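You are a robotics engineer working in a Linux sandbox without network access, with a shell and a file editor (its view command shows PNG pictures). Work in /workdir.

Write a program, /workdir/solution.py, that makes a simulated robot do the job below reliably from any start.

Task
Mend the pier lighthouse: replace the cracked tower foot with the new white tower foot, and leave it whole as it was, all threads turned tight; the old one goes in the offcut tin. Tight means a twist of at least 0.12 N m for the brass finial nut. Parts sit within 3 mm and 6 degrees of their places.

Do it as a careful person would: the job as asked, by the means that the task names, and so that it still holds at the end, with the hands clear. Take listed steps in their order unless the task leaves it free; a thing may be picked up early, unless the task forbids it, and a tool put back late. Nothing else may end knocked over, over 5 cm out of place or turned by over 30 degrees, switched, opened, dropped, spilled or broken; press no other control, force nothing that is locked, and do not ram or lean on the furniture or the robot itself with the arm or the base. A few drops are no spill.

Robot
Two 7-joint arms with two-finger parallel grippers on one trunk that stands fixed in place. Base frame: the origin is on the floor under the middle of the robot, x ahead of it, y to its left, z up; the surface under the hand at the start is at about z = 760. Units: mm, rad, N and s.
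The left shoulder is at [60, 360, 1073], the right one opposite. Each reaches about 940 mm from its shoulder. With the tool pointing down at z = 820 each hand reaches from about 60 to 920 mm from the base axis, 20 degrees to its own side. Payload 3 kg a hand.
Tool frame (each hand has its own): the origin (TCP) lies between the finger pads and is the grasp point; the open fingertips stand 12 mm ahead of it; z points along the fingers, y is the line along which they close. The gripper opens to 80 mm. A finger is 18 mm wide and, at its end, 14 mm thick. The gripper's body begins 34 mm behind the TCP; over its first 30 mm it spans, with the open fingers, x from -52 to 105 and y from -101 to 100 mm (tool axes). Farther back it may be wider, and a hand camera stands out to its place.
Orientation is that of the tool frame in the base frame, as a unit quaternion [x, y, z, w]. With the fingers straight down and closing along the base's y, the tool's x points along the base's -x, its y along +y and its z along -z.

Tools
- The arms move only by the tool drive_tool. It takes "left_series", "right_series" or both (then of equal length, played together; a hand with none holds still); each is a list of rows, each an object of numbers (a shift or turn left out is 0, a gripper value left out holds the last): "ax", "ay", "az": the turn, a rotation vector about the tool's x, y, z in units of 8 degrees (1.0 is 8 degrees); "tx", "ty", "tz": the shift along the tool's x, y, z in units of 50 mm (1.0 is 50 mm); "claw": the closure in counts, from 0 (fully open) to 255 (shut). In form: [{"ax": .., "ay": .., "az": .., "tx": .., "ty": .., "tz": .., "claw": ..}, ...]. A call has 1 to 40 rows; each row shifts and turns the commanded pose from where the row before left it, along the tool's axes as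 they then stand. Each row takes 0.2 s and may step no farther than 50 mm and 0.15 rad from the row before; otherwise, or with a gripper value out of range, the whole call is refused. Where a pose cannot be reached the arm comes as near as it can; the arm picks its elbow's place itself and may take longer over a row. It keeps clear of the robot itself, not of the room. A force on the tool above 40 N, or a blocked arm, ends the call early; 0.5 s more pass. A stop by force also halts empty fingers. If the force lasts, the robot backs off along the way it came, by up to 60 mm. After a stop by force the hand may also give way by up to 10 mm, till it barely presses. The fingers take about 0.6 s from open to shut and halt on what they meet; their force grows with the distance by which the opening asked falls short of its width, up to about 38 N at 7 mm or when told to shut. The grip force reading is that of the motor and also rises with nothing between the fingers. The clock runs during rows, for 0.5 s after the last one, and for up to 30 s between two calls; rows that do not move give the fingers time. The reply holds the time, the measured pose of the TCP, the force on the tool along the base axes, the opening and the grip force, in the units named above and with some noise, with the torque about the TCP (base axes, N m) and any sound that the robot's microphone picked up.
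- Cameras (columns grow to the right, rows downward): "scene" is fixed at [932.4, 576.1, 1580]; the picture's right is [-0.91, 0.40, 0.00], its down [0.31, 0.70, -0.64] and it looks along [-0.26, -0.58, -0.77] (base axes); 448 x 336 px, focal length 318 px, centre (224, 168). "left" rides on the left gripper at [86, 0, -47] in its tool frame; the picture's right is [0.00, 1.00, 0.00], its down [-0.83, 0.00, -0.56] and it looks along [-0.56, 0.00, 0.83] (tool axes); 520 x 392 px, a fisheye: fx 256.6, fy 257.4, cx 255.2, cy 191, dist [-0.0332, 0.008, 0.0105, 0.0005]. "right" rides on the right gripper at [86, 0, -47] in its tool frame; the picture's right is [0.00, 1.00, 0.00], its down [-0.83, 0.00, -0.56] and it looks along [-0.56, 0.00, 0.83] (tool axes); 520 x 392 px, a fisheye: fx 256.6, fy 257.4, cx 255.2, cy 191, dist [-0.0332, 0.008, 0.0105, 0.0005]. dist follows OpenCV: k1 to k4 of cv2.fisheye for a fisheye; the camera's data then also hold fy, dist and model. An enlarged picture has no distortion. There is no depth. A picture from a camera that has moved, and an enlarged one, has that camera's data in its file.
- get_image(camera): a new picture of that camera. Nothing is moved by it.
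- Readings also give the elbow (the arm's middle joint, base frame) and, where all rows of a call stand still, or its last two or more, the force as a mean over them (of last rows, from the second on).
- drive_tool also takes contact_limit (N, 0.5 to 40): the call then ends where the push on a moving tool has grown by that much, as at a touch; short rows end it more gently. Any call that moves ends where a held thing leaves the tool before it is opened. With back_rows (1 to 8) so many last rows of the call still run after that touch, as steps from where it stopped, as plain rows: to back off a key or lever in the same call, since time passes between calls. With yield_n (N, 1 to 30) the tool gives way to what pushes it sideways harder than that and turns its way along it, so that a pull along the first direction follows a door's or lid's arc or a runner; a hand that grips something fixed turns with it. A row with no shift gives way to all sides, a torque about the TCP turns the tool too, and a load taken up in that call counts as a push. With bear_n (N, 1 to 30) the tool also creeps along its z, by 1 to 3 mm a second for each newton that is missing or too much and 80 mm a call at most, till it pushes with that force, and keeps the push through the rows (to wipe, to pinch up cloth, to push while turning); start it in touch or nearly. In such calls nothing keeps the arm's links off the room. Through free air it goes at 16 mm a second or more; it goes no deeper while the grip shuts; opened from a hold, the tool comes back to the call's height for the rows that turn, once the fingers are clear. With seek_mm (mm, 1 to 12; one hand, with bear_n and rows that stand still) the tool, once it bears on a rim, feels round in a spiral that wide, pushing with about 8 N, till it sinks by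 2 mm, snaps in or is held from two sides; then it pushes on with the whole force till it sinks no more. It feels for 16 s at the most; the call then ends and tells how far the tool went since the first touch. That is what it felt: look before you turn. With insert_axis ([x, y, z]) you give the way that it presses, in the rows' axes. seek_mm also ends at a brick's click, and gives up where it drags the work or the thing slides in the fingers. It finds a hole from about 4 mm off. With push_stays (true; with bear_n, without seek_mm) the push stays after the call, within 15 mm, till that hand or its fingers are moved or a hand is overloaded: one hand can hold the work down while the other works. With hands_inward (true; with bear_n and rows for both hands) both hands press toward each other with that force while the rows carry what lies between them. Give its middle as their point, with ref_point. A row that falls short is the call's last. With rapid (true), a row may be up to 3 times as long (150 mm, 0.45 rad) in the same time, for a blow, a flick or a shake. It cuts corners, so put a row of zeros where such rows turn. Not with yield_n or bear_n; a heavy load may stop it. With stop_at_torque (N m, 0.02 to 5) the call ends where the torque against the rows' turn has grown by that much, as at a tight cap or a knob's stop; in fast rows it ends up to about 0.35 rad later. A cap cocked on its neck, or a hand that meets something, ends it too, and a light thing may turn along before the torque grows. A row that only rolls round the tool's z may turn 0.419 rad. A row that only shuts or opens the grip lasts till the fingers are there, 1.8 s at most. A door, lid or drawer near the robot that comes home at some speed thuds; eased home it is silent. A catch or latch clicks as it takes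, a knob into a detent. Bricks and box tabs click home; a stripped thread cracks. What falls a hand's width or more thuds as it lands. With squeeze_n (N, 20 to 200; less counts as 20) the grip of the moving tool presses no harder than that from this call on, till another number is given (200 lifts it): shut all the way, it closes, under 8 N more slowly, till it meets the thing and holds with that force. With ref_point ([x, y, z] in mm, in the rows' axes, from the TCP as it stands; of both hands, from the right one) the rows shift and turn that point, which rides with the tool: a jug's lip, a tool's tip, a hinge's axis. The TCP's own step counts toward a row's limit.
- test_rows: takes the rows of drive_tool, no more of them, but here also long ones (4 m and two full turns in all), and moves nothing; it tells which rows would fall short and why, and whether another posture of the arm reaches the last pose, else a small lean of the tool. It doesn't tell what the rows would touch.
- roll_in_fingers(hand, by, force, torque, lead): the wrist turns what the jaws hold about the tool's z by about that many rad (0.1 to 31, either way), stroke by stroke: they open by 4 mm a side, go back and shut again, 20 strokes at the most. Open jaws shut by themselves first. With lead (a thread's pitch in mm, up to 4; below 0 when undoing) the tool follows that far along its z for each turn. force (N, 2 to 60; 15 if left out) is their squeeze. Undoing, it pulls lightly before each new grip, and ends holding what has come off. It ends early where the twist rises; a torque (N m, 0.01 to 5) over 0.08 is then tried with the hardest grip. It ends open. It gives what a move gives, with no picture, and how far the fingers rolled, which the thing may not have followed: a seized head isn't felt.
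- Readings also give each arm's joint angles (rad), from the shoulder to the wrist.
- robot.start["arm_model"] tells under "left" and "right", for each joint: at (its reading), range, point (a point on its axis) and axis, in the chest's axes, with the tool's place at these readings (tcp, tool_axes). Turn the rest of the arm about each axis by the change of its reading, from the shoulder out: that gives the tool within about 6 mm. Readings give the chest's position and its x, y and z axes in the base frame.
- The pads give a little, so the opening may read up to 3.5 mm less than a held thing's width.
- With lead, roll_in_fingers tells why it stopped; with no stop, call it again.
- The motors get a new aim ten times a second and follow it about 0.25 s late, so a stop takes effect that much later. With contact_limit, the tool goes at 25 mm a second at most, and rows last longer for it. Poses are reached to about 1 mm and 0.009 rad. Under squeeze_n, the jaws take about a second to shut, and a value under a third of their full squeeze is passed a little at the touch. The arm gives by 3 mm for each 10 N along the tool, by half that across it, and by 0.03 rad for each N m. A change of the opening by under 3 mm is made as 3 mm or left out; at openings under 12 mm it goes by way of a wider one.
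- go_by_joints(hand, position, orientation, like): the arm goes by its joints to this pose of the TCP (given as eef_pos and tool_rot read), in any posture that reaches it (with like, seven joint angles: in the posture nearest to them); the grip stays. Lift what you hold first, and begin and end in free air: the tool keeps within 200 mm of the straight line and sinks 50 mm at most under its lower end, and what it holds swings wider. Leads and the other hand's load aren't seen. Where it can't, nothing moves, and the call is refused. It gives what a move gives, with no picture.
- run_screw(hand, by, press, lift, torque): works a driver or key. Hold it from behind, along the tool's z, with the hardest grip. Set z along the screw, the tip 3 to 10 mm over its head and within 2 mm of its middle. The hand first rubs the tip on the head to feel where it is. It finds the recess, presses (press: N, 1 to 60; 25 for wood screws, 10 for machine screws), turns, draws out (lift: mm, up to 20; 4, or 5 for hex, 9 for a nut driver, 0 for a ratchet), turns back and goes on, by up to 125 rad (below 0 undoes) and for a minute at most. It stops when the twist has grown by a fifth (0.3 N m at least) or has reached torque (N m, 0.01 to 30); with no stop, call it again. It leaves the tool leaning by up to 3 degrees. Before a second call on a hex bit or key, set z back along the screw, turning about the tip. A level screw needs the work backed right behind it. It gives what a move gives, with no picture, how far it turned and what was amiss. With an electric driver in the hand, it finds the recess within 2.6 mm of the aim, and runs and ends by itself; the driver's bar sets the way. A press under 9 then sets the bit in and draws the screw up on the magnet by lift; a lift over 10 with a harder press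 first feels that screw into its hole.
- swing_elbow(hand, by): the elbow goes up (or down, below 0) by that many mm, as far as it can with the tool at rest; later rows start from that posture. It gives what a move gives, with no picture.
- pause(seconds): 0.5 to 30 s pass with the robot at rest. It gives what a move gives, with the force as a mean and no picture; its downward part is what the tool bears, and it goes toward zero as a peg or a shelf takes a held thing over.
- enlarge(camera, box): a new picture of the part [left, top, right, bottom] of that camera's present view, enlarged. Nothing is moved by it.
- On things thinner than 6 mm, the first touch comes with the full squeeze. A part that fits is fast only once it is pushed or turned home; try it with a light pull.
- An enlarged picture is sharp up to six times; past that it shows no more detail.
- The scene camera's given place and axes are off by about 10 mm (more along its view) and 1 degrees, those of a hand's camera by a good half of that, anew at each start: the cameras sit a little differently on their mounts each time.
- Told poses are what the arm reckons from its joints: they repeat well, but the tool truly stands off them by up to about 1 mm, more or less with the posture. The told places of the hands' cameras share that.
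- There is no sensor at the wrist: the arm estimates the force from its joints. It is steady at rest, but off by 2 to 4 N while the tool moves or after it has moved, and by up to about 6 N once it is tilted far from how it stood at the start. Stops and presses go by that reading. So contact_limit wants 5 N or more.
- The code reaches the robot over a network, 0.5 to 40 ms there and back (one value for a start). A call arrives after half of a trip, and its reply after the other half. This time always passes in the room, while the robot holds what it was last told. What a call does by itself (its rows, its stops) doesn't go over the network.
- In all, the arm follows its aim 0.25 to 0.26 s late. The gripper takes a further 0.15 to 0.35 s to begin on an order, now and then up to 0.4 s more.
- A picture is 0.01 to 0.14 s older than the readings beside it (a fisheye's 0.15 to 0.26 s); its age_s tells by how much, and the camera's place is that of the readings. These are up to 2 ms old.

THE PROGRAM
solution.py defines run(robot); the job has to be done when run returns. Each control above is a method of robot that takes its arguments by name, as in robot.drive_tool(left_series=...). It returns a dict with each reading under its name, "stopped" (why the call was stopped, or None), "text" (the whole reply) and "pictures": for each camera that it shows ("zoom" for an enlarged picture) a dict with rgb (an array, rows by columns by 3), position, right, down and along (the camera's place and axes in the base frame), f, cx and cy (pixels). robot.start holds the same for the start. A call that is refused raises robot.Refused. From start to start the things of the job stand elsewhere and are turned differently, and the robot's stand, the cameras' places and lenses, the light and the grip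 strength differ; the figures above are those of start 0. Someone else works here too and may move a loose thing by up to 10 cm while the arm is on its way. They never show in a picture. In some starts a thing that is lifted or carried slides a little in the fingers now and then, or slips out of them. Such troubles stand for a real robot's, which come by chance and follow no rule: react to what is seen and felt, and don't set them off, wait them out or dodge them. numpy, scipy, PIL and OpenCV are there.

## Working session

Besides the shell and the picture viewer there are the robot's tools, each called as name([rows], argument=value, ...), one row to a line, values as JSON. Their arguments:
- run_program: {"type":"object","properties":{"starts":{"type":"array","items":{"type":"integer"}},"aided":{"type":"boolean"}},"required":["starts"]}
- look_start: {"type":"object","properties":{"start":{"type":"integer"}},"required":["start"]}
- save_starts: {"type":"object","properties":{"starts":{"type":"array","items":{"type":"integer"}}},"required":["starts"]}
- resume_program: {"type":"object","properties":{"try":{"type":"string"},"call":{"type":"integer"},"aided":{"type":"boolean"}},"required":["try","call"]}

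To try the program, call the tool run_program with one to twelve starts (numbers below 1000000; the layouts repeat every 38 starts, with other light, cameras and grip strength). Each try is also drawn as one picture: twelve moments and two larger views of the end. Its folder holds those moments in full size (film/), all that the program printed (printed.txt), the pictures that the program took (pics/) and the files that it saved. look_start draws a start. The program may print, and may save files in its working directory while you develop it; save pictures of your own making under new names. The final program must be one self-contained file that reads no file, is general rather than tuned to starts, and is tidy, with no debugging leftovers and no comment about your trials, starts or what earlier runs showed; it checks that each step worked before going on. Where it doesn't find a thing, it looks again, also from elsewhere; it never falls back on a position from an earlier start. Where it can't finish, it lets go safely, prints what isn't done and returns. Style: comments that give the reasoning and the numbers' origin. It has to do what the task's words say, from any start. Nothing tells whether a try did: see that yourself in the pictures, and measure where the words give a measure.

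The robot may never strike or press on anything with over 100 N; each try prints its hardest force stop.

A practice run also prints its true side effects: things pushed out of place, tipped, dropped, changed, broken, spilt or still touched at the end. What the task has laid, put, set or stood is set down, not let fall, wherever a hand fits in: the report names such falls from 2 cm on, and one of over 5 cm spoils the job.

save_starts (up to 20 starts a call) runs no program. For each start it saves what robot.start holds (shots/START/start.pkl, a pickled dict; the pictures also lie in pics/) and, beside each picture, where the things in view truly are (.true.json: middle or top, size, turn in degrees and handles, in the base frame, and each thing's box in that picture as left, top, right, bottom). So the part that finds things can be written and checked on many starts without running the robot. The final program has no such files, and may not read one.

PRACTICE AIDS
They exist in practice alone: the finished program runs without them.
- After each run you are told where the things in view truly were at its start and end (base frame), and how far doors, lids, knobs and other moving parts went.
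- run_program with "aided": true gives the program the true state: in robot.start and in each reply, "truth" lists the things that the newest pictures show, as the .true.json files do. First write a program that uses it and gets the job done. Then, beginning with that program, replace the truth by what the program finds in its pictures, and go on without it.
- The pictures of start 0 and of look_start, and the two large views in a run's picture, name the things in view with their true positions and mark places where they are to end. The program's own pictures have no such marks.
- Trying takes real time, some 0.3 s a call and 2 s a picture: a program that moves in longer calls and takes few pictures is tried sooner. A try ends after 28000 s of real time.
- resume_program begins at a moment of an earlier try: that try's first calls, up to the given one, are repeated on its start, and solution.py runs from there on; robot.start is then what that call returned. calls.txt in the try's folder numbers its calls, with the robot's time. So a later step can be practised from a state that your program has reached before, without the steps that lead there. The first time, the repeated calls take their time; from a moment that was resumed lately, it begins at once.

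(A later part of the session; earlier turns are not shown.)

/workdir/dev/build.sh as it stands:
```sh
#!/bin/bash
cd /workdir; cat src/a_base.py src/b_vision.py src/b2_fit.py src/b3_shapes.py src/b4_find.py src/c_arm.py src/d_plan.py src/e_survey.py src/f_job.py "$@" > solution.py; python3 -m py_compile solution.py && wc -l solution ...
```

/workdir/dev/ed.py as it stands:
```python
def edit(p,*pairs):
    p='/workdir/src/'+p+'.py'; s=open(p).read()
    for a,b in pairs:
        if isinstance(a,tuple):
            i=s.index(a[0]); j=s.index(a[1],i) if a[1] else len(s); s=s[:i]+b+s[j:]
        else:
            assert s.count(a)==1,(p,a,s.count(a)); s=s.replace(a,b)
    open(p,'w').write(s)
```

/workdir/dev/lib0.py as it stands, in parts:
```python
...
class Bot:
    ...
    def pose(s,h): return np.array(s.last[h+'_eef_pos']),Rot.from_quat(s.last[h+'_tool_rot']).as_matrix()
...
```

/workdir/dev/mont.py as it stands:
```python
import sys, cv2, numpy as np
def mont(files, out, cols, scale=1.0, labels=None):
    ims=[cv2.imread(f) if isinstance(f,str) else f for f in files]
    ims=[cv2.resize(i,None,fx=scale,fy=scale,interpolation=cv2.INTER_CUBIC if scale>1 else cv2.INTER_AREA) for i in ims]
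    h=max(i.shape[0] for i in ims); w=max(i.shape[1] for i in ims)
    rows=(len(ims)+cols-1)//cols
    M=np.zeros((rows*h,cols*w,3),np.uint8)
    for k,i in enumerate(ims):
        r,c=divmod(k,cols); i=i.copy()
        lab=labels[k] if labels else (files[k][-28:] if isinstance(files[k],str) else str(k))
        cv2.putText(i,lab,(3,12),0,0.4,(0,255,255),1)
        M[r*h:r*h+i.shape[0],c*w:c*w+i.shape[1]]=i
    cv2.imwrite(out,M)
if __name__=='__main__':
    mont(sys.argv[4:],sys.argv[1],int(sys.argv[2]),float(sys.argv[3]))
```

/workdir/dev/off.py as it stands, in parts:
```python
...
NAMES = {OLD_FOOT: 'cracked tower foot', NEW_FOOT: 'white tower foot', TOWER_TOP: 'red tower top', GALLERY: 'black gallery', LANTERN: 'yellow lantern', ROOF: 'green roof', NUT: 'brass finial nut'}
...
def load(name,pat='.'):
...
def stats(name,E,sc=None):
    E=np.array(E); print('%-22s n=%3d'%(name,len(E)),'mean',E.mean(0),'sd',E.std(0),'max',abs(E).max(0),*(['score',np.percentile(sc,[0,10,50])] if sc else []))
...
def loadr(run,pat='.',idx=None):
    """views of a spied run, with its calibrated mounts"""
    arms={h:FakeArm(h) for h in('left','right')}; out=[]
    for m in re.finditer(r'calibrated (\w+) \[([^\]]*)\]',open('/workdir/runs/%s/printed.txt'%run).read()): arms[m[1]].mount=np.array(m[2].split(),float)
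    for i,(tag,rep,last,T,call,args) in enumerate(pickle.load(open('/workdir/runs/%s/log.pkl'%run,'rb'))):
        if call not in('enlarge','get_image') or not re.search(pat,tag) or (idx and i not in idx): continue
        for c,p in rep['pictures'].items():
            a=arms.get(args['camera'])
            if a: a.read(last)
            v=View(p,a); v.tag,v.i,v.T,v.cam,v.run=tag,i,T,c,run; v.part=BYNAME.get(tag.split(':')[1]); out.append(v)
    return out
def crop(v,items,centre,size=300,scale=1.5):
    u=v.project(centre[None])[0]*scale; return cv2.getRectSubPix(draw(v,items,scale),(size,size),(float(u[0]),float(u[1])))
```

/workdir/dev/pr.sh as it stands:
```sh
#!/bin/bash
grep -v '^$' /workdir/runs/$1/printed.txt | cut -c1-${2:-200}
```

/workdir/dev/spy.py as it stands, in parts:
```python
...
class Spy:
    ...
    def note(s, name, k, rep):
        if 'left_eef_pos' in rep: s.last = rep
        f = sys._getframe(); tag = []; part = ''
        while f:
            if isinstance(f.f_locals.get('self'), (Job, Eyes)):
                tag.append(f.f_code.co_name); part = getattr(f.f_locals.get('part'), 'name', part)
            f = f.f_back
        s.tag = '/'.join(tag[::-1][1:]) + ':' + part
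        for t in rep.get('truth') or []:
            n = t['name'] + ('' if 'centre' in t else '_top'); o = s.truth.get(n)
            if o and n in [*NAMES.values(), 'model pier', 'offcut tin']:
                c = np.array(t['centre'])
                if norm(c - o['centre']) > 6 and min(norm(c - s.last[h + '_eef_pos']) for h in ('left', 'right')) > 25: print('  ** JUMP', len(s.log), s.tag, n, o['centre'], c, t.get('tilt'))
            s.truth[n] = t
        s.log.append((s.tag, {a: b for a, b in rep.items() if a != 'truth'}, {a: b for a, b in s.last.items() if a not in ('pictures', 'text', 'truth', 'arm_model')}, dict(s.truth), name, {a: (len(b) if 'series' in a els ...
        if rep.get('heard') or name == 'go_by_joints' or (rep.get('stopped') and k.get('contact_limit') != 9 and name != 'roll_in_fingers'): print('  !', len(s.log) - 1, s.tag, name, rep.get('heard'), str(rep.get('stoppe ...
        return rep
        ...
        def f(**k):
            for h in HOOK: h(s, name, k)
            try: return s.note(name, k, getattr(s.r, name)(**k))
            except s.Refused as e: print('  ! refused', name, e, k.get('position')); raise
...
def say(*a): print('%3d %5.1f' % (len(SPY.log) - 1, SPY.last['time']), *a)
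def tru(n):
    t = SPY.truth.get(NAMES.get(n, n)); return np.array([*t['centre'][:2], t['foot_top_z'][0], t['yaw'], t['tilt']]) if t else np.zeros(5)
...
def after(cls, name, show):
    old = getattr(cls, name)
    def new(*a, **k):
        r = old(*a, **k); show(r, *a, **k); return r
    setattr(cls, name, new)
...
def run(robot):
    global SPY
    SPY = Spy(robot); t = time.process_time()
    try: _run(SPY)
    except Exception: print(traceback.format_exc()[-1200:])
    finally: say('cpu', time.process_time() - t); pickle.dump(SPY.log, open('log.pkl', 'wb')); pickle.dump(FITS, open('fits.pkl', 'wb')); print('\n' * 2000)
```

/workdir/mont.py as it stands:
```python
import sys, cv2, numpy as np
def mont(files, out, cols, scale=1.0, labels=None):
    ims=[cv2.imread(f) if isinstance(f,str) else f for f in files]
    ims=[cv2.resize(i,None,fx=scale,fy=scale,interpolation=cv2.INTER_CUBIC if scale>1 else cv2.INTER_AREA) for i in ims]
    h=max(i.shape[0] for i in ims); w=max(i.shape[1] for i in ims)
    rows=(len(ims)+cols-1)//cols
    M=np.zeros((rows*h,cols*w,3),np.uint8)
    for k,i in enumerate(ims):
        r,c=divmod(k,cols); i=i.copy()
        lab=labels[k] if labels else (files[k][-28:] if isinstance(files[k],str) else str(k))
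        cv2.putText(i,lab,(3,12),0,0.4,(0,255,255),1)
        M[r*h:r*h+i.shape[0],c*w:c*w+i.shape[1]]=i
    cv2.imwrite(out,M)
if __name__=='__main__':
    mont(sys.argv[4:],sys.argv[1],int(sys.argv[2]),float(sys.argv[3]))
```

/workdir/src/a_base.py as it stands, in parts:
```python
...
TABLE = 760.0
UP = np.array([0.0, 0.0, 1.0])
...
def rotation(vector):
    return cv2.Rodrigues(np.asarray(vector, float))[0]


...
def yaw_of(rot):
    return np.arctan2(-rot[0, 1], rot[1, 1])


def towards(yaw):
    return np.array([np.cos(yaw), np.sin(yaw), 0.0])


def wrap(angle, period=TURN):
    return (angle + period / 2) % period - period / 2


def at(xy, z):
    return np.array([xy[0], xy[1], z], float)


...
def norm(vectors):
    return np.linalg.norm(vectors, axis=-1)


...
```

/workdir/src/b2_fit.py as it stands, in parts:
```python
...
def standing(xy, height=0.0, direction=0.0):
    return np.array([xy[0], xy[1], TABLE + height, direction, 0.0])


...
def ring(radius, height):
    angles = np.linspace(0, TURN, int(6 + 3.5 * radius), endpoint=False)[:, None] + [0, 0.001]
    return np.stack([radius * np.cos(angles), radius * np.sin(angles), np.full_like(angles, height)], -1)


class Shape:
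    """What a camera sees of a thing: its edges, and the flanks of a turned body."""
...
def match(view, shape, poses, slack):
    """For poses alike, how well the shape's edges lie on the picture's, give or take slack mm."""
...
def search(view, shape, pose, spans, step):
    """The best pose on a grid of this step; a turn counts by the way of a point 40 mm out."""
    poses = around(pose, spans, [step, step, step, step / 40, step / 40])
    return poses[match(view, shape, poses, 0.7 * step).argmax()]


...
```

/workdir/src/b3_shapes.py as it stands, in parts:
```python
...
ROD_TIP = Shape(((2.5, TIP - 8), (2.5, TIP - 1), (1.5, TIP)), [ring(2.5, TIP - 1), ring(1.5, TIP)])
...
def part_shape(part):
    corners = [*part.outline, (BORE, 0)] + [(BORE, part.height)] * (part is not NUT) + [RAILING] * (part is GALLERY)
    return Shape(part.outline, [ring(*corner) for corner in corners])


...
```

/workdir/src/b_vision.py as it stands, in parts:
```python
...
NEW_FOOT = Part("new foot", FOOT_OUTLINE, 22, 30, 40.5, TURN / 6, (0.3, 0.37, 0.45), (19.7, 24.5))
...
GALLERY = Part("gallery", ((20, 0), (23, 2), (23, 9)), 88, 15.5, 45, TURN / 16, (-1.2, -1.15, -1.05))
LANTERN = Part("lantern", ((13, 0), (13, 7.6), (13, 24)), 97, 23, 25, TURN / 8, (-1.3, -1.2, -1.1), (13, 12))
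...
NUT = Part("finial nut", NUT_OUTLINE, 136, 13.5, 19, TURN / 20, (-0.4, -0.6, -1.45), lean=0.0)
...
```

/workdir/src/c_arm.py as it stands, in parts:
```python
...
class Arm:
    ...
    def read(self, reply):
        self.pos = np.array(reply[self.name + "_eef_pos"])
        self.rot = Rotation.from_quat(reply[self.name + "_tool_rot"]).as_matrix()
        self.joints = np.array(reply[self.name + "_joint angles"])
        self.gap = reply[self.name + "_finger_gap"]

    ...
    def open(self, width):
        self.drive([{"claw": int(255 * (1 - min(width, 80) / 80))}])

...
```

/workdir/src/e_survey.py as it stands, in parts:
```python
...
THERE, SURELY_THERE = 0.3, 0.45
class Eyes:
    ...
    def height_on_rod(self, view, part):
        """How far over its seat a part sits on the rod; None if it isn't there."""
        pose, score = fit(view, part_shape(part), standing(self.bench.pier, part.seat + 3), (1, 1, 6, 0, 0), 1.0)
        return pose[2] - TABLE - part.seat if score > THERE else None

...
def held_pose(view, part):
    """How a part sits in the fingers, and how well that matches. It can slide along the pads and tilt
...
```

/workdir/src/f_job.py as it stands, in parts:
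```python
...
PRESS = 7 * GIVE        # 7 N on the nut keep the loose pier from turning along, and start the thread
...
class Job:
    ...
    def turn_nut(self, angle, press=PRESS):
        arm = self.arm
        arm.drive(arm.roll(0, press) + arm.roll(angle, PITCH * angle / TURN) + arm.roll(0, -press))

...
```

run_program(starts=[100,14,9,102], aided=true)

```text
start 100: the program ran to its end; ended at 445 s after 278 calls; force stops 0; side effects: none; picture: runs/024_start100/film.png
truly, at the start (base frame, mm): model pier middle [613.0, -81.0, 832.0], turned -33.0 degrees; white tower foot middle [628.0, 22.0, 778.0], turned -71.0 degrees; red tower top middle [613.0, -81.0, 833.0], turned -33.0 degrees; black gallery middle [613.0, -81.0, 856.0], turned -33.0 degrees; yellow lantern middle [613.0, -81.0, 869.0], turned -33.0 degrees; green roof middle [613.0, -81.0, 888.0], turned -33.0 degrees; brass finial nut middle [613.0, -81.0, 906.0], turned -33.0 degrees; cracked tower foot middle [613.0, -81.0, 800.0], turned -33.0 degrees; offcut tin top [700.0, -560.0, 761.0], turned -90.0 degrees; frigate hull middle [630.0, 190.0, 769.0], turned -93.0 degrees; destroyer hull middle [700.0, 200.0, 769.0], turned -78.0 degrees; tug hull middle [785.0, 200.0, 770.0], turned -85.0 degrees; cork sanding block middle [640.0, -400.0, 772.0], turned -82.0 degrees; kitchen scale tare button middle [784.0, 375.0, 779.0], slid to -0.0 (shut 0.0, open 2.0); dusting brush middle [615.0, -570.0, 776.0], turned -87.0 degrees; tiny wide delta jet middle [950.0, 60.0, 768.0], turned -90.0 degrees
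truly, at the end (base frame, mm): model pier middle [614.0, -78.0, 832.0], turned -46.0 degrees; white tower foot middle [628.0, 22.0, 778.0], turned -71.0 degrees; red tower top middle [614.0, -78.0, 833.0], turned -46.0 degrees; black gallery middle [614.0, -78.0, 856.0], turned -46.0 degrees; yellow lantern middle [614.0, -78.0, 869.0], turned -46.0 degrees; green roof middle [614.0, -78.0, 888.0], turned -46.0 degrees; brass finial nut middle [614.0, -78.0, 906.0], turned -63.0 degrees; cracked tower foot middle [614.0, -78.0, 800.0], turned -46.0 degrees; offcut tin top [700.0, -560.0, 761.0], turned -90.0 degrees; tiny jet middle [640.0, -228.0, 764.0], turned -90.0 degrees; spare runner middle [640.0, -230.0, 762.0], turned -90.0 degrees; middle table drawer middle [517.0, -30.0, 654.0], slid to 0.0 (shut 0.0, open 310.0); frigate hull middle [630.0, 190.0, 769.0], turned -93.0 degrees; destroyer hull middle [700.0, 200.0, 769.0], turned -78.0 degrees; cork sanding block middle [640.0, -400.0, 772.0], turned -82.0 degrees; tug hull middle [785.0, 200.0, 770.0], turned -85.0 degrees
truly, parts that move: kitchen scale tare button slides from 0 (shut) to 2 (open) mm: -0 at the start, -0 to -0 on the way, -0 at the end; middle table drawer slides from 0 (shut) to 310 (open) mm: 0 at the start, 0 to 0 on the way, 0 at the end
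3 survey [ 0.62 -0.16  0.    0.41  0.  ] [-8.  8.  0. 96.  0.]
grip 20.1
press 0 -:9/-33 T0.26:-8/-33 nip -15/-33 nip -17/-33 T0.04:-18/-33 T0.04:-18/-33
press 2 -:12/-33 T0.26:-11/-33 nip -15/-33 nip -15/-37 T0.04:-15/-37 T0.04:-16/-37
press 3.5 -:19/-37 T0.40:-14/-37 nip -16/-40 nip -17/-41 -:-18/-43 T0.33:-18/-44
press 5 -:23/-44 -:-11/-44 T0.02:-13/-44 nip -16/-44 nip -16/-44 T0.33:-17/-44 T0.33:-17/-46
The lighthouse is mended and the cracked foot is in the tin.
278 444.6 cpu 38.754335893

start 14: the program ran to its end; ended at 428 s after 271 calls; force stops 0; side effects: none; picture: runs/024_start14/film.png
truly, at the start (base frame, mm): model pier middle [410.0, -158.0, 832.0], turned -123.0 degrees; white tower foot middle [497.0, -48.0, 778.0], turned -92.0 degrees; red tower top middle [410.0, -158.0, 833.0], turned -123.0 degrees; black gallery middle [410.0, -158.0, 856.0], turned -123.0 degrees; yellow lantern middle [410.0, -158.0, 869.0], turned -123.0 degrees; green roof middle [410.0, -158.0, 888.0], turned -123.0 degrees; brass finial nut middle [410.0, -158.0, 906.0], turned -123.0 degrees; cracked tower foot middle [410.0, -158.0, 800.0], turned -123.0 degrees; offcut tin top [600.0, -560.0, 761.0], turned -90.0 degrees; dusting brush middle [515.0, -570.0, 776.0], turned -87.0 degrees; cork sanding block middle [540.0, -400.0, 772.0], turned -82.0 degrees; offcut tin middle [600.0, -560.0, 774.0], turned -96.0 degrees; tiny jet middle [540.0, -228.0, 764.0], turned -90.0 degrees; spare runner middle [540.0, -230.0, 762.0], turned -90.0 degrees; frigate hull middle [530.0, 190.0, 769.0], turned -93.0 degrees; microfibre cloth middle [603.0, -743.0, 763.0], its own corners [[510.0, -645.0, 763.0], [504.0, -830.0, 763.0], [690.0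, -837.0, 763.0], [695.0, -652.0, 763.0]], 100% lying open
truly, at the end (base frame, mm): model pier middle [406.0, -161.0, 832.0], turned -139.0 degrees; white tower foot middle [497.0, -48.0, 778.0], turned -92.0 degrees; red tower top middle [406.0, -161.0, 833.0], turned -139.0 degrees; black gallery middle [406.0, -161.0, 856.0], turned -139.0 degrees; yellow lantern middle [406.0, -161.0, 869.0], turned -139.0 degrees; green roof middle [406.0, -161.0, 888.0], turned -139.0 degrees; brass finial nut middle [406.0, -161.0, 906.0], turned -160.0 degrees; cracked tower foot middle [406.0, -161.0, 800.0], turned -139.0 degrees; offcut tin top [600.0, -560.0, 761.0], turned -90.0 degrees; tiny jet middle [540.0, -228.0, 764.0], turned -90.0 degrees; spare runner middle [540.0, -230.0, 762.0], turned -90.0 degrees; cork sanding block middle [540.0, -400.0, 772.0], turned -82.0 degrees; blue detail brush middle [555.0, 419.0, 763.0], turned -93.0 degrees; frigate hull middle [530.0, 190.0, 769.0], turned -93.0 degrees; red paint brush middle [595.0, 429.0, 763.0], turned -86.0 degrees; destroyer hull middle [600.0, 200.0, 769.0], turned -78.0 degrees
truly, parts that move: kitchen scale tare button slides from 0 (shut) to 2 (open) mm: -0 at the start, -0 to -0 on the way, -0 at the end; middle table drawer slides from 0 (shut) to 310 (open) mm: 0 at the start, 0 to 0 on the way, 0 at the end
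  0.   180.01   0.  ] [-6.  8.  0. 96.  0.]
grip 21.0
press 0 -:10/-127 T0.26:-15/-127 nip -22/-127 nip -23/-127 T0.04:-23/-127 T0.04:-23/-133
press 2 -:12/-134 T0.26:-9/-134 nip -21/-135 nip -23/-135 T0.26:-23/-135 T0.26:-23/-138
press 3.5 -:15/-137 T0.26:-11/-137 nip -20/-138 nip -21/-138 T0.02:-21/-138 T0.04:-22/-138
press 5 -:22/-137 T0.42:-15/-137 nip -20/-138 nip -20/-139 T0.02:-21/-139 T0.04:-21/-139
The lighthouse is mended and the cracked foot is in the tin.
271 428.3 cpu 37.535853818

start 9: the program ran to its end; ended at 430 s after 271 calls; force stops 0; side effects: none; picture: runs/024_start9/film.png
truly, at the start (base frame, mm): model pier middle [613.0, -117.0, 832.0], turned -13.0 degrees; white tower foot middle [497.0, -12.0, 778.0], turned -66.0 degrees; red tower top middle [613.0, -117.0, 833.0], turned -13.0 degrees; black gallery middle [613.0, -117.0, 856.0], turned -13.0 degrees; yellow lantern middle [613.0, -117.0, 869.0], turned -13.0 degrees; green roof middle [613.0, -117.0, 888.0], turned -13.0 degrees; brass finial nut middle [613.0, -117.0, 906.0], turned -13.0 degrees; cracked tower foot middle [613.0, -117.0, 800.0], turned -13.0 degrees; offcut tin top [600.0, -560.0, 761.0], turned -90.0 degrees; frigate hull middle [530.0, 190.0, 769.0], turned -93.0 degrees; destroyer hull middle [600.0, 200.0, 769.0], turned -78.0 degrees; cork sanding block middle [540.0, -400.0, 772.0], turned -82.0 degrees; middle table drawer middle [417.0, -30.0, 654.0], slid to 0.0 (shut 0.0, open 310.0); tiny jet middle [540.0, -228.0, 764.0], turned -90.0 degrees; spare runner middle [540.0, -230.0, 762.0], turned -90.0 degrees; tug hull middle [685.0, 200.0, 770.0], turned -85.0 degrees
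truly, at the end (base frame, mm): model pier middle [612.0, -120.0, 832.0], turned -47.0 degrees; white tower foot middle [497.0, -12.0, 778.0], turned -66.0 degrees; red tower top middle [612.0, -120.0, 833.0], turned -47.0 degrees; black gallery middle [612.0, -120.0, 856.0], turned -48.0 degrees; yellow lantern middle [612.0, -120.0, 869.0], turned -48.0 degrees; green roof middle [612.0, -120.0, 888.0], turned -48.0 degrees; brass finial nut middle [612.0, -120.0, 906.0], turned -78.0 degrees; cracked tower foot middle [612.0, -120.0, 800.0], turned -47.0 degrees; offcut tin top [600.0, -560.0, 761.0], turned -90.0 degrees; tiny jet middle [540.0, -228.0, 764.0], turned -90.0 degrees; spare runner middle [540.0, -230.0, 762.0], turned -90.0 degrees; sprue stub middle [851.0, -126.0, 762.0], turned -90.0 degrees; sprue corner middle [847.0, -187.0, 762.0], turned -90.0 degrees; tiny tow tractor middle [857.0, -95.0, 764.0], turned -90.0 degrees; tiny folded-wing radar plane middle [855.0, -47.0, 772.0], turned -90.0 degrees; tiny narrow delta jet middle [847.0, -14.0, 769.0], turned -90.0 degrees
truly, parts that move: middle table drawer slides from 0 (shut) to 310 (open) mm: 0 at the start, 0 to 0 on the way, 0 at the end; kitchen scale tare button slides from 0 (shut) to 2 (open) mm: -0 at the start, -0 to -0 on the way, -0 at the end; booklet cover turns from 0 (shut) to 180 (open) degrees: -0 at the start, -0 to -0 on the way, -0 at the end
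 survey [ 0.59 -2.03  0.    0.33  0.  ] [ 602. -560.  760.    0.    0.]
grip 30.2
press 0 -:6/-13 T0.26:-7/-14 nip -27/-14 nip -27/-20 T0.02:-25/-22 T0.02:-26/-18
press 2 -:12/-18 T0.26:-7/-18 nip -24/-21 nip -25/-24 T0.04:-26/-22 T0.02:-26/-20
press 3.5 -:19/-20 T0.42:-8/-20 nip -26/-20 nip -28/-20 T0.04:-28/-18 T0.02:-28/-16
press 5 -:26/-16 T0.42:-8/-16 nip -27/-16 nip -30/-17 T0.04:-31/-23 T0.40:-31/-47
The lighthouse is mended and the cracked foot is in the tin.
271 430.1 cpu 39.036667661

start 102: the program ran to its end; ended at 429 s after 278 calls; force stops 0; side effects: none; picture: runs/024_start102/film.png
truly, at the start (base frame, mm): model pier middle [663.0, -142.0, 832.0], turned -48.0 degrees; white tower foot middle [534.0, -14.0, 778.0], turned -83.0 degrees; red tower top middle [663.0, -142.0, 833.0], turned -48.0 degrees; black gallery middle [663.0, -142.0, 856.0], turned -48.0 degrees; yellow lantern middle [663.0, -142.0, 869.0], turned -48.0 degrees; green roof middle [663.0, -142.0, 888.0], turned -48.0 degrees; brass finial nut middle [663.0, -142.0, 906.0], turned -48.0 degrees; cracked tower foot middle [663.0, -142.0, 800.0], turned -48.0 degrees; offcut tin top [600.0, -610.0, 761.0], turned -90.0 degrees; frigate hull middle [530.0, 140.0, 769.0], turned -93.0 degrees; destroyer hull middle [600.0, 150.0, 769.0], turned -78.0 degrees; tug hull middle [685.0, 150.0, 770.0], turned -85.0 degrees; cork sanding block middle [540.0, -450.0, 772.0], turned -82.0 degrees; tiny jet middle [540.0, -278.0, 764.0], turned -90.0 degrees; spare runner middle [540.0, -280.0, 762.0], turned -90.0 degrees
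truly, at the end (base frame, mm): model pier middle [657.0, -146.0, 832.0], turned -107.0 degrees; white tower foot middle [534.0, -14.0, 778.0], turned -83.0 degrees; red tower top middle [657.0, -146.0, 833.0], turned -107.0 degrees; black gallery middle [657.0, -146.0, 856.0], turned -107.0 degrees; yellow lantern middle [657.0, -146.0, 869.0], turned -107.0 degrees; green roof middle [658.0, -146.0, 888.0], turned -103.0 degrees; brass finial nut middle [657.0, -146.0, 906.0], turned -144.0 degrees; cracked tower foot middle [657.0, -146.0, 800.0], turned -107.0 degrees; offcut tin top [600.0, -610.0, 761.0], turned -90.0 degrees; tiny jet middle [540.0, -278.0, 764.0], turned -90.0 degrees; spare runner middle [540.0, -280.0, 762.0], turned -90.0 degrees; sprue stub middle [851.0, -176.0, 762.0], turned -90.0 degrees; tiny folded-wing radar plane middle [855.0, -97.0, 772.0], turned -90.0 degrees; tiny tow tractor middle [857.0, -145.0, 764.0], turned -90.0 degrees; sprue stub middle [858.0, -135.0, 762.0], turned -90.0 degrees; tiny narrow delta jet middle [847.0, -64.0, 769.0], turned -90.0 degrees
truly, parts that move: kitchen scale tare button slides from 0 (shut) to 2 (open) mm: -0 at the start, -0 to -0 on the way, -0 at the end
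.   -0.11  0.  ] [ 606. -610.  760.    0.    0.]
grip 36.8
press 0 -:6/-49 -:-10/-66 T0.04:-15/-66 nip -25/-74 nip -31/-81 T0.02:-35/-83 T0.02:-35/-86
press 2 -:13/-86 T0.28:-11/-86 nip -28/-86 nip -32/-96 T0.04:-32/-94 T0.00:-30/-93
press 3.5 -:20/-93 T0.40:-10/-93 nip -24/-93 nip -41/-95 T0.02:-42/-97 T0.00:-41/-98
press 5 -:25/-97 T0.42:-10/-98 nip -20/-99 nip -37/-102 T0.02:-37/-104 T0.02:-37/-107
The lighthouse is mended and the cracked foot is in the tin.
278 428.6 cpu 38.936275527999996
```

```bash
cd /workdir/dev && python3 - <<'E'
from ed import edit
edit('f_job',
 ('''ON_ROOF = 145.5         # the TCP over the table when the fingertips beside the nut touch the roof
''',''),
 ('''and then by feel.
        Once it is firm it is nipped up, and has to prove firm again."""''','''and then by feel.
        It is firm when it resists the twist asked for, or turns the loose pier along, which takes about
        0.15 N m. For a margin it is twice nipped up as hard as the fingers can, and tried again each time."""'''),
 ('if times_firm == 2:','if times_firm == 3:'),
 ('self.turn_nut(0.4, PRESS / 2)','self.turn_nut(0.35, PRESS / 3)'))
E
./pr.sh 023_start8 | grep -B4 -A8 "stuck"; python3 - <<'E'
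import pickle, numpy as np
L=pickle.load(open('/workdir/runs/023_start8/log.pkl','rb')); F=pickle.load(open('/workdir/runs/023_start8/fits.pkl','rb'))
w=[i for i,l in enumerate(L) if 'regrip' in l[0]][0]
for i in range(w-10,w+2):
    tag,rep,st,tr,name,k=L[i]
    p=tr['model pier']; n=tr['brass finial nut']
    print(i,tag[-30:],name[:6],k.get('contact_limit'),st['right_eef_pos'],st['right_ft_force'],'pier',p['centre'],'nut',n['centre'],n['tilt'],n['foot_top_z'][0],bool(rep.get('stopped')),[(f[1],f[3].round(1),round(f[4],2)) for f in F if f[0]==i])
E
```

```text
415 593.1 held finial nut [-1.57  0.12  0.46] tilt -2.8 (0) score 0.52
420 597.6   fit height_on_rod [570. -85. 901.   0.   0.] 0.26
424 607.7 at put_on/thread/regrip/park/approach:finial nut [440. -80. 774.] 15 j4 2.40
440 626.3   fit find_oblong [569. -87. 760.  58.   0.] 0.54
Trying again: the finial nut stuck on the rod.
444 636.0 at put_on/take/pick/grasp/approach:finial nut [440. -80. 774.] 15 j4 2.41
454 647.6 at put_on/thread/approach:finial nut [569. -87. 910.] 15 j4 2.06
456 648.3 held finial nut [-0.61  0.01  0.14] tilt -3.4 (0) score 0.54
461 652.8   fit height_on_rod [568. -89. 900.   0.   0.] 0.32
w[-167/-122 - 0.59] w[160/-123 - 0.59] w[127/-124 - 0.59] w[103/-125 T 0.40] NIP 6.3 906.5 36.1 w[70/-132 T 0.17] 556 806.1 ON finial nut [ 0.  0.  0. 70.  0.] mod -2 pier [568. -93. 760.  48.   0.]
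  ** JUMP 563 put_back: model pier [568.0, -92.0, 832.0] [570. -84. 833.] 0
  ** JUMP 563 put_back: white tower foot [568.0, -92.0, 800.0] [570. -85. 800.] 0
  ** JUMP 563 put_back: red tower top [568.0, -92.0, 833.0] [570. -84. 833.] 0
411 _on/thread/approach:finial nut test_r None [478.7, -199.7, 969.4] [-0.9, 0.6, 0.9] pier [571.0, -84.0, 832.0] nut [479.0, -199.0, 965.0] 0 955.0 False []
412 _on/thread/approach:finial nut drive_ None [570.8, -85.1, 969.8] [-3.1, 0.3, 2.1] pier [571.0, -84.0, 832.0] nut [571.0, -84.0, 967.0] 0 956.0 False []
413 _on/thread/approach:finial nut drive_ 18 [570.6, -85.2, 931.1] [-1.7, 1.9, 1.0] pier [571.0, -84.0, 832.0] nut [571.0, -84.0, 928.0] 0 917.0 False []
414 /thread/watch_tower:finial nut drive_ None [570.7, -85.1, 931.0] [-1.6, 1.3, 0.4] pier [571.0, -84.0, 832.0] nut [571.0, -84.0, 927.0] 0 917.0 False []
415 /thread/watch_tower:finial nut enlarg None [570.7, -85.1, 931.0] [-1.6, 1.3, 0.4] pier [571.0, -84.0, 832.0] nut [571.0, -84.0, 927.0] 0 917.0 False [('watch_tower', array([570.6, -85.6, 760. ,   1. ,   0. ]), np.float64(0.48))]
416 put_on/thread:finial nut drive_ None [568.0, -86.2, 928.8] [0.5, 1.0, 2.2] pier [571.0, -84.0, 832.0] nut [568.0, -85.0, 925.0] 0 915.0 False []
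417 put_on/thread:finial nut drive_ None [568.2, -86.0, 921.8] [-1.9, 1.7, 1.6] pier [571.0, -84.0, 832.0] nut [568.0, -85.0, 919.0] 0 908.0 False []
418 put_on/thread:finial nut drive_ 9 [569.5, -85.4, 914.2] [2.3, 3.4, 7.0] pier [570.0, -84.0, 833.0] nut [570.0, -84.0, 911.0] 0 901.0 False []
419 /thread/watch_tower:finial nut drive_ None [569.5, -85.3, 914.1] [2.4, 3.5, 6.7] pier [570.0, -84.0, 833.0] nut [570.0, -84.0, 911.0] 0 901.0 False []
420 /thread/watch_tower:finial nut enlarg None [569.5, -85.3, 914.1] [2.4, 3.5, 6.7] pier [570.0, -84.0, 833.0] nut [570.0, -84.0, 911.0] 0 901.0 False [('watch_tower', array([569.7, -85.5, 760. ,   1. ,   0. ]), np.float64(0.54)), ('height_on_rod', array([569.7, -85.3, 900.6,   0. ,   0. ]), np.float64(0.26))]
421 egrip/park/approach:finial nut drive_ None [568.6, -86.2, 967.2] [-0.6, 0.7, 0.4] pier [569.0, -86.0, 832.0] nut [569.0, -85.0, 964.0] 0 954.0 False []
422 egrip/park/approach:finial nut test_r None [568.6, -86.2, 967.2] [-0.6, 0.7, 0.4] pier [569.0, -86.0, 832.0] nut [569.0, -85.0, 964.0] 0 954.0 False []
```

```bash
cd /workdir/dev && cat sc.py; OMP_NUM_THREADS=1 python3 sc.py 023 | cut -c1-200 | head -50; for s in 100 113 6 8 9 10 11 12 14 16; do ./pr.sh 023_start$s | grep -E "held finial"; done; OMP_NUM_THREADS=1 python3 - <<'E'
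from off import *
V=loadr('023_start8',idx=[415,420,461]); F=pickle.load(open('/workdir/runs/023_start8/fits.pkl','rb')); ims=[]
for v in V:
    v.held=NUT; pier=[f[3] for f in F if f[0]==v.i][0]
    if v.i==415:
        p,_=held_pose(v,NUT); tip=search(v,ROD_TIP,pier,(1.5,1.5,0,0,0),0.3); print(tip-pier,p); it=[(part_shape(NUT),p),(ROD_TIP,tip)]
    else: it=[(part_shape(NUT),[f[3] for f in F if f[0]==v.i][1])]
    c=at(pier,915); ims+= [crop(v,[],c,400,2.5),crop(v,it,c,400,2.5)]
cv2.imwrite('/workdir/v/a.png',np.vstack([np.hstack(ims[0::2]),np.hstack(ims[1::2])]))
E
```

```text
import pickle,sys,glob,numpy as np,collections
np.set_printoptions(precision=2,suppress=True)
D=collections.defaultdict(list)
for pat in sys.argv[1:]:
  for f in glob.glob('/workdir/runs/%s*/fits.pkl'%pat):
    for i,who,tag,p,s in pickle.load(open(f,'rb')):
        if who!='held_pose': D[who+' '+(tag.split(':')[0].split('/')+[''])[-3 if who=='watch_tower' else -1]].append(s)
for k,v in sorted(D.items()): print(k,len(v),np.sort(v)[:5],np.percentile(v,[10,50]))
discard  10 [0.6  0.61 0.62 0.64 0.66] [0.61 0.68]
find_oblong  38 [0.09 0.43 0.44 0.46 0.46] [0.46 0.54]
find_part  21 [-0.02 -0.    0.12  0.15  0.18] [0.12 0.73]
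height_on_rod  384 [-0.02  0.26  0.32  0.37  0.38] [0.5  0.59]
unscrew  11 [0.48 0.49 0.51 0.52 0.54] [0.49 0.54]
watch_part  128 [-0.03  0.52  0.52  0.59  0.6 ] [0.62 0.77]
watch_tower grip_nut 320 [0.46 0.46 0.47 0.47 0.48] [0.5  0.57]
watch_tower lift_off 62 [0.45 0.45 0.46 0.47 0.49] [0.5  0.57]
watch_tower loosen 11 [0.49 0.49 0.5  0.52 0.53] [0.49 0.55]
watch_tower put_on 50 [0.39 0.42 0.42 0.44 0.45] [0.45 0.54]
watch_tower thread 72 [0.44 0.45 0.47 0.47 0.48] [0.48 0.55]
455 644.6 held finial nut [-1.16  0.2   0.19] tilt -0.0 (0) score 0.71
536 784.1 held finial nut [-0.7  -0.05  0.25] tilt -1.8 (0) score 0.65
528 738.9 held finial nut [-2.03  0.06 -0.04] tilt -0.4 (1) score 0.74
415 593.1 held finial nut [-1.57  0.12  0.46] tilt -2.8 (0) score 0.52
456 648.3 held finial nut [-0.61  0.01  0.14] tilt -3.4 (0) score 0.54
413 600.6 held finial nut [-1.59 -0.05  1.39] tilt -0.0 (1) score 0.63
420 582.5 held finial nut [-2.68  0.32  0.61] tilt -1.9 (1) score 0.57
426 613.3 held finial nut [-1.01  0.06  0.71] tilt -2.0 (0) score 0.59
427 611.5 held finial nut [-1.14 -0.1   1.09] tilt -1.0 (0) score 0.67
490 682.7 held finial nut [-0.97  0.42 -1.54] tilt -1.3 (0) score 0.74
448 620.8 held finial nut [-0.83  0.02  0.39] tilt -2.3 (0) score 0.65
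[-0.3  0.   0.   0.   0. ] [572.82 -84.39 917.05   0.27  -0.05   0.  ]
```

View /workdir/v/a.png

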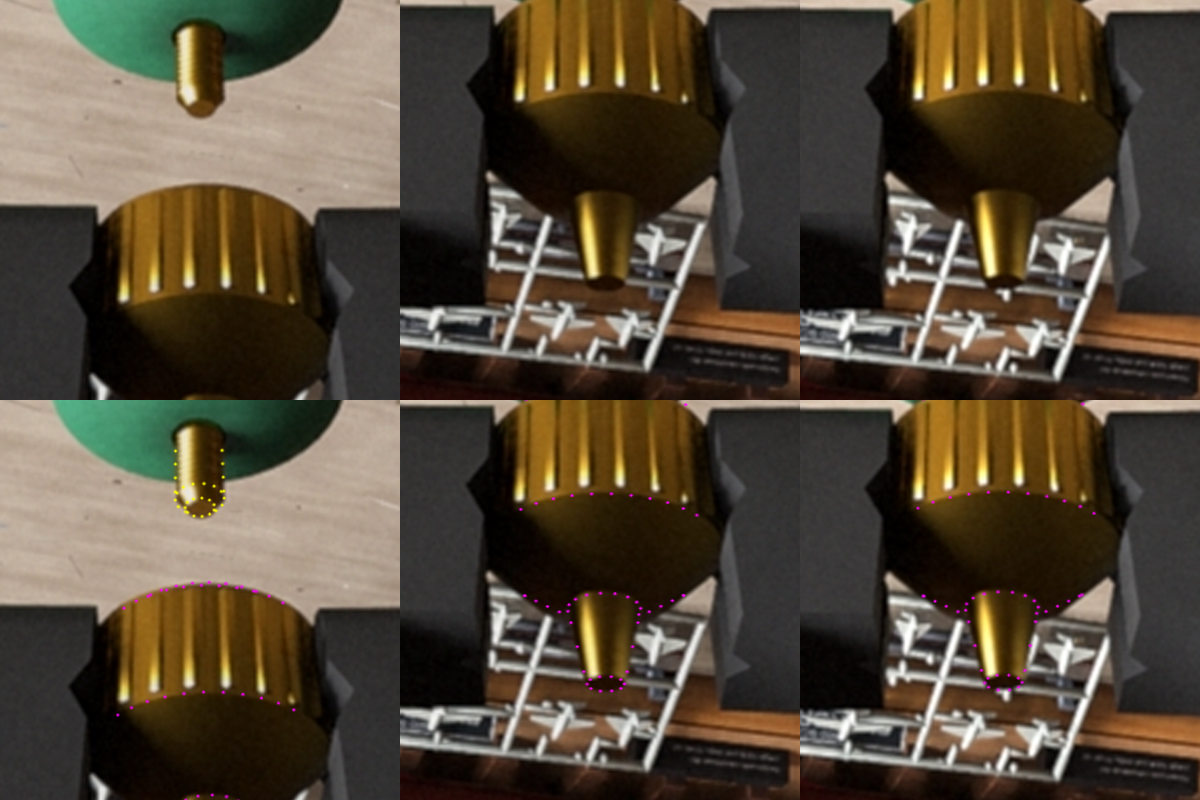

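```bash
cd /workdir/dev && cat > nut.py <<'E'
from off import *
import os
D=[]
if os.path.exists('/workdir/data/nut.pkl'): D=pickle.load(open('/workdir/data/nut.pkl','rb'))
else:
  for run in sorted(glob.glob('/workdir/runs/0[12][903]_*')):
    run=run.split('/')[-1]
    if run[:3] not in('019','020','023'): continue
    F=pickle.load(open('/workdir/runs/%s/fits.pkl'%run,'rb'))
    for v in loadr(run,'thread/watch_tower'):
        if v.pos[2]>925:
            v.held=v.part; D.append((v,[f[3] for f in F if f[0]==v.i][0]))
  pickle.dump(D,open('/workdir/data/nut.pkl','wb'))
def ev(hp,parts=(NUT,),verbose=False):
  for part in parts:
    E=[]
    for v,pier in D:
        if v.part!=part: continue
        v.held=part
        p,s=hp(v,part); tip=search(v,ROD_TIP,pier,(1.5,1.5,0,0,0),0.3); R=rotation(yaw_of(v.rot)*UP)
        t=np.array(v.T[NAMES[part]]['centre'])-v.T['model pier']['centre']
        e=(at(p[:2]-tip[:2]-t[:2],p[2]-v.T[NAMES[part]]['foot_top_z'][0]))@R
        E.append([*e,p[4]*57.3,((np.array(v.T[NAMES[part]]['centre'])-v.pos)@R)[0],((p[:3]-v.pos)@R)[0],((tip[:3]-v.T['model pier']['centre'])@R)[0]])
        if verbose: print(v.run,np.array(E[-1]),round(s,2))
    stats(part.name,E)
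if __name__=='__main__': ev(held_pose,verbose=True); ev(held_pose,NEW[:-1])
E
OMP_NUM_THREADS=1 python3 nut.py
```

```text
019_start100 [ 1.29  0.72 -0.8   0.51 -1.98  0.52  1.22] 0.69
019_start101 [ 1.22  0.47  0.13 -1.52 -0.27  1.21  0.26] 0.65
019_start102 [ 1.7  -0.7  -0.17 -0.83  1.14  1.71 -1.12] 0.74
019_start107 [ 1.82  0.52 -0.2  -0.36  1.21  2.07 -0.96] 0.7
020_start0 [ 2.11  0.07 -0.83 -0.96  0.27  2.08 -0.3 ] 0.45
020_start1 [ 0.77  0.8   0.28 -1.03 -0.19  0.45 -0.13] 0.66
020_start113 [ 1.09 -0.25  0.07 -1.9   0.51  1.69  0.09] 0.46
020_start17 [ 1.21  0.59  0.05 -2.3   0.21  0.6  -0.82] 0.66
020_start2 [-0.22  0.44  0.49 -1.76  0.1   0.67  0.79] 0.56
020_start3 [ 1.5  -0.21 -0.86 -0.09  0.5   1.98 -0.02] 0.67
020_start4 [ 1.37 -0.23  0.24 -1.36 -0.5   1.15  0.27] 0.71
020_start5 [ 2.87  0.22 -1.37 -0.39  0.96  2.34 -1.48] 0.73
020_start7 [ 0.63 -0.08  0.2  -0.75 -0.3   0.64  0.31] 0.61
023_start10 [ 3.09  0.04 -0.99 -1.87  0.3   3.12 -0.27] 0.57
023_start100 [ 2.2   0.48 -0.39 -0.   -1.53  1.16  0.49] 0.71
023_start11 [ 2.02  0.63 -0.81 -2.03 -1.1   1.49  0.56] 0.59
023_start113 [-0.09 -0.64 -0.04 -1.84  0.4   1.13  0.82] 0.65
023_start12 [ 1.92 -0.15 -0.98 -0.98 -0.7   1.38  0.16] 0.67
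023_start14 [ 0.17 -0.09  1.05 -1.27  0.42  1.27  0.67] 0.74
023_start16 [ 2.19 -0.29 -0.18 -2.32 -0.9   1.37  0.08] 0.65
023_start6 [ 1.64 -0.27 -0.65 -0.36  0.83  2.12 -0.35] 0.74
023_start8 [ 2.77  0.51  0.05 -2.82  0.58  2.23 -1.12] 0.52
023_start8 [ 1.82  0.29 -0.62 -3.44  0.34  1.42 -0.73] 0.54
023_start9 [ 2.06  0.52 -1.19 -0.04 -0.19  1.6  -0.27] 0.63
finial nut             n= 24 mean [ 1.55  0.14 -0.31 -1.24  0.    1.48 -0.08] sd [0.85 0.42 0.58 0.96 0.79 0.65 0.68] max [3.09 0.8  1.37 3.44 1.98 3.12 1.48]
new foot               n= 23 mean [-0.1  -0.05  0.67  0.16 -0.28 -0.15  0.23] sd [0.36 0.4  0.51 0.32 0.97 0.69 0.82] max [0.71 0.67 1.43 0.76 2.24 1.65 1.78]
red tower top          n= 23 mean [ 0.04  0.02  0.27  0.37 -0.48 -0.32  0.12] sd [0.44 0.46 0.43 0.25 0.86 0.6  0.7 ] max [1.   1.15 1.05 0.91 2.14 1.54 1.31]
gallery                n= 23 mean [ 0.46 -0.07  0.27 -0.11 -0.47 -0.09 -0.08] sd [0.39 0.46 0.61 1.33 0.88 0.73 0.67] max [1.04 1.04 1.31 3.37 2.   1.6  1.83]
lantern                n= 23 mean [ 0.3   0.15  0.52 -0.66 -0.42 -0.06  0.06] sd [0.4  0.43 0.64 0.42 0.79 0.5  0.59] max [1.05 1.08 1.84 1.63 1.7  1.13 1.22]
roof                   n= 23 mean [ 0.13  0.04  0.22 -0.7  -0.3  -0.03  0.14] sd [0.43 0.32 0.53 1.32 0.74 0.46 0.59] max [1.02 0.6  1.1  4.84 1.9  1.56 1.16]
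```

```bash
cd /workdir/dev && cat > nut2.py <<'E'
from nut import *
import dataclasses
V=[v for v,_ in D if v.part==NUT]
for v in V: v.held=NUT
def shp(q):
    o=((q[0],0),(q[1],q[2]),(q[1],q[3]),(q[4],q[5]),(q[6],q[7])); return Shape(o,[ring(*c) for c in o])
def sc(q):
    s=shp(q); out=[]
    for v in V[::2]:
        p=standing(v.pos,v.pos[2]-TABLE-13.5,yaw_of(v.rot)); side=towards(p[3]+np.pi/2)
        P=np.array([p+np.r_[a*side+b*UP,0,0] for a in np.arange(-.6,.61,.15) for b in np.arange(-2,2.01,.1)])
        out.append(match(v,s,P,0.15).max())
    return np.mean(out)
q=np.array([8,10,1.7,11,2.9,15,1.4,20.]); best=sc(q); print(best)
for st in (0.4,0.2,0.2,0.1):
    for k in range(8):
        for d in (st,-st):
            while True:
                r=q.copy(); r[k]+=d; s=sc(r)
                if s>best+0.001: q,best=r,s
                else: break
    print(q,best)
E
OMP_NUM_THREADS=1 python3 nut2.py
```

```text
0.5205386858398336
[ 8.  10.   2.1 11.   2.9 15.   1.4 20. ] 0.5813242370967359
[ 7.6 10.   2.1 11.   2.9 14.8  1.4 20. ] 0.6106128656356581
[ 7.6 10.   2.1 11.   2.9 14.8  1.4 20. ] 0.6106128656356581
[ 7.6 10.   2.1 11.   2.8 14.8  1.4 20. ] 0.6120343264785156
```

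```bash
cd /workdir/dev && for o in "((7.6, 0), (10, 2.1), (10, 11), (2.8, 14.8), (1.4, 20))" "((7.6, 0), (10, 2.2), (10, 11), (2.8, 14.7), (1.4, 20))" "((7.5, 0), (10, 2.3), (10, 11), (2.8, 14.8), (1.4, 19.9))"; do sed -i "s/^NUT_OUTLINE = .*/NUT_OUTLINE = $o/" ../src/b_vision.py; OMP_NUM_THREADS=1 python3 -c "
from nut import *
ev(held_pose)"; done
```

```text
/workdir/dev/off.py:39: RuntimeWarning: Mean of empty slice.
  E=np.array(E); print('%-22s n=%3d'%(name,len(E)),'mean',E.mean(0),'sd',E.std(0),'max',abs(E).max(0),*(['score',np.percentile(sc,[0,10,50])] if sc else []))
numpy/_core/_methods.py:144: RuntimeWarning: invalid value encountered in scalar divide
  ret = ret.dtype.type(ret / rcount)
numpy/_core/_methods.py:222: RuntimeWarning: Degrees of freedom <= 0 for slice
  ret = _var(a, axis=axis, dtype=dtype, out=out, ddof=ddof,
numpy/_core/_methods.py:180: RuntimeWarning: invalid value encountered in divide
  arrmean = um.true_divide(arrmean, div, out=arrmean,
numpy/_core/_methods.py:214: RuntimeWarning: invalid value encountered in scalar divide
  ret = ret.dtype.type(ret / rcount)
Traceback (most recent call last):
  File "<string>", line 3, in <module>
    ev(held_pose)
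    ~~^^^^^^^^^^^
  File "/workdir/dev/nut.py", line 25, in ev
    stats(part.name,E)
    ~~~~~^^^^^^^^^^^^^
  File "/workdir/dev/off.py", line 39, in stats
    E=np.array(E); print('%-22s n=%3d'%(name,len(E)),'mean',E.mean(0),'sd',E.std(0),'max',abs(E).max(0),*(['score',np.percentile(sc,[0,10,50])] if sc else []))
                                                                                          ~~~~~~~~~~^^^
ValueError: zero-size array to reduction operation maximum which has no identity
/workdir/dev/off.py:39: RuntimeWarning: Mean of empty slice.
  E=np.array(E); print('%-22s n=%3d'%(name,len(E)),'mean',E.mean(0),'sd',E.std(0),'max',abs(E).max(0),*(['score',np.percentile(sc,[0,10,50])] if sc else []))
numpy/_core/_methods.py:144: RuntimeWarning: invalid value encountered in scalar divide
  ret = ret.dtype.type(ret / rcount)
numpy/_core/_methods.py:222: RuntimeWarning: Degrees of freedom <= 0 for slice
  ret = _var(a, axis=axis, dtype=dtype, out=out, ddof=ddof,
numpy/_core/_methods.py:180: RuntimeWarning: invalid value encountered in divide
  arrmean = um.true_divide(arrmean, div, out=arrmean,
numpy/_core/_methods.py:214: RuntimeWarning: invalid value encountered in scalar divide
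  ret = ret.dtype.type(ret / rcount)
Traceback (most recent call last):
  File "<string>", line 3, in <module>
    ev(held_pose)
    ~~^^^^^^^^^^^
  File "/workdir/dev/nut.py", line 25, in ev
    stats(part.name,E)
    ~~~~~^^^^^^^^^^^^^
  File "/workdir/dev/off.py", line 39, in stats
    E=np.array(E); print('%-22s n=%3d'%(name,len(E)),'mean',E.mean(0),'sd',E.std(0),'max',abs(E).max(0),*(['score',np.percentile(sc,[0,10,50])] if sc else []))
                                                                                          ~~~~~~~~~~^^^
ValueError: zero-size array to reduction operation maximum which has no identity
/workdir/dev/off.py:39: RuntimeWarning: Mean of empty slice.
  E=np.array(E); print('%-22s n=%3d'%(name,len(E)),'mean',E.mean(0),'sd',E.std(0),'max',abs(E).max(0),*(['score',np.percentile(sc,[0,10,50])] if sc else []))
numpy/_core/_methods.py:144: RuntimeWarning: invalid value encountered in scalar divide
  ret = ret.dtype.type(ret / rcount)
numpy/_core/_methods.py:222: RuntimeWarning: Degrees of freedom <= 0 for slice
  ret = _var(a, axis=axis, dtype=dtype, out=out, ddof=ddof,
numpy/_core/_methods.py:180: RuntimeWarning: invalid value encountered in divide
  arrmean = um.true_divide(arrmean, div, out=arrmean,
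numpy/_core/_methods.py:214: RuntimeWarning: invalid value encountered in scalar divide
  ret = ret.dtype.type(ret / rcount)
Traceback (most recent call last):
  File "<string>", line 3, in <module>
    ev(held_pose)
    ~~^^^^^^^^^^^
  File "/workdir/dev/nut.py", line 25, in ev
    stats(part.name,E)
    ~~~~~^^^^^^^^^^^^^
  File "/workdir/dev/off.py", line 39, in stats
    E=np.array(E); print('%-22s n=%3d'%(name,len(E)),'mean',E.mean(0),'sd',E.std(0),'max',abs(E).max(0),*(['score',np.percentile(sc,[0,10,50])] if sc else []))
                                                                                          ~~~~~~~~~~^^^
ValueError: zero-size array to reduction operation maximum which has no identity
```

```bash
cd /workdir/dev && sed -i 's/if v.part!=part/if v.part.name!=part.name/' nut.py; for o in "((7.6, 0), (10, 2.2), (10, 11), (2.8, 14.7), (1.4, 20))" "((7.5, 0), (10, 2.3), (10, 11), (2.8, 14.8), (1.4, 19.9))" "((7.6, 0), (10, 2.1), (10, 11), (2.8, 14.8), (1.4, 20))"; do sed -i "s/^NUT_OUTLINE = .*/NUT_OUTLINE = $o/" ../src/b_vision.py; OMP_NUM_THREADS=1 python3 -c "
from nut import *
ev(held_pose)" 2>&1 | tail -2; done
```

```text
finial nut             n= 24 mean [-0.28  0.13  0.54 -0.3   0.   -0.35 -0.08] sd [0.77 0.39 0.53 1.01 0.79 0.57 0.68] max [1.94 0.74 2.02 3.3  1.98 1.29 1.48]
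finial nut             n= 24 mean [-0.75  0.13  0.8  -0.17  0.   -0.82 -0.08] sd [0.81 0.38 0.52 1.08 0.79 0.58 0.68] max [2.54 0.73 2.27 3.22 1.98 1.71 1.48]
finial nut             n= 24 mean [ 0.07  0.14  0.37 -0.46  0.   -0.   -0.08] sd [0.81 0.4  0.53 1.08 0.79 0.6  0.68] max [1.67 0.75 1.82 3.43 1.98 1.46 1.48]
```

```bash
cd /workdir/dev && python3 - <<'E'
from ed import edit
edit('e_survey',
 ('''        """How far over its seat a part sits on the rod; None if it isn't there."""''','''        """How far over its seat a part sits on the rod; None if it isn't there. Held, it shows less of itself."""'''),
 ('return pose[2] - TABLE - part.seat if score > THERE else None','return pose[2] - TABLE - part.seat if score > (THERE / 2 if view.held else THERE) else None'))
s=open('spy.py').read()
s=s.replace("    SPY = Spy(robot); t = time.process_time()\n","    out = sys.stdout; sys.stdout = open('out.txt', 'w', buffering=1); SPY = Spy(robot); t = time.process_time()\n").replace("print('\\n' * 2000)","sys.stdout = out").replace("if norm(c - o['centre']) > 6 and","if 'put_back' not in s.tag and norm(c - o['centre']) > 6 and")
open('spy.py','w').write(s)
E
cat > pr.sh <<'E'
#!/bin/bash
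cat /workdir/runs/$1/printed.txt /workdir/runs/$1/out.txt 2>/dev/null | grep -v '^$' | cut -c1-${2:-200}
E
sed -i "s#open('/workdir/runs/%s/printed.txt'%run).read()#''.join(open(f).read() for f in glob.glob('/workdir/runs/%s/[po]*.txt'%run))#" off.py
cat > w.py <<'E'

def _rel(): return '%d/%d' % (wrap(tru(NUT)[3] - tru('model pier')[3], 360), tru('model pier')[3])
after(Arm, 'wind', lambda r, s, *a: print('w[%s%s]' % (_rel(), ' T' if r else SPY.last['stopped'] or ''), end=' '))
after(Job, 'withdraw', lambda r, s: say('END', _rel(), 'pier', tru('model pier')[:2] - SPY.log[0][3]['model pier']['centre'][:2], tru('model pier')[3] - SPY.log[0][3]['model pier']['yaw'], 'mod', [round(wrap((tru(p) - tru('model pier'))[3], np.degrees(p.repeat))) for p in (NEW_FOOT, GALLERY, LANTERN)]))
E
cat > sum.sh <<'E'
#!/bin/bash
cd /workdir; for d in runs/$1_*; do r=${d#runs/}; echo "== $r"; dev/pr.sh $r 900 | grep -E "w\[|Trying|DROP|  !|JUMP|END|Stopped|Error" | grep -v "go_by_joints None\|held thing left" | sed 's/ON finial.*//' | cut -c1-${2:-190}; done
E
chmod +x sum.sh; cd ..; dev/build.sh dev/spy.py dev/w.py; df -h /workdir | tail -1; du -sh runs
```

```text
1411 solution.py
/dev/vda        252G  8.0G   74G  10% /
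4.8G	runs
```

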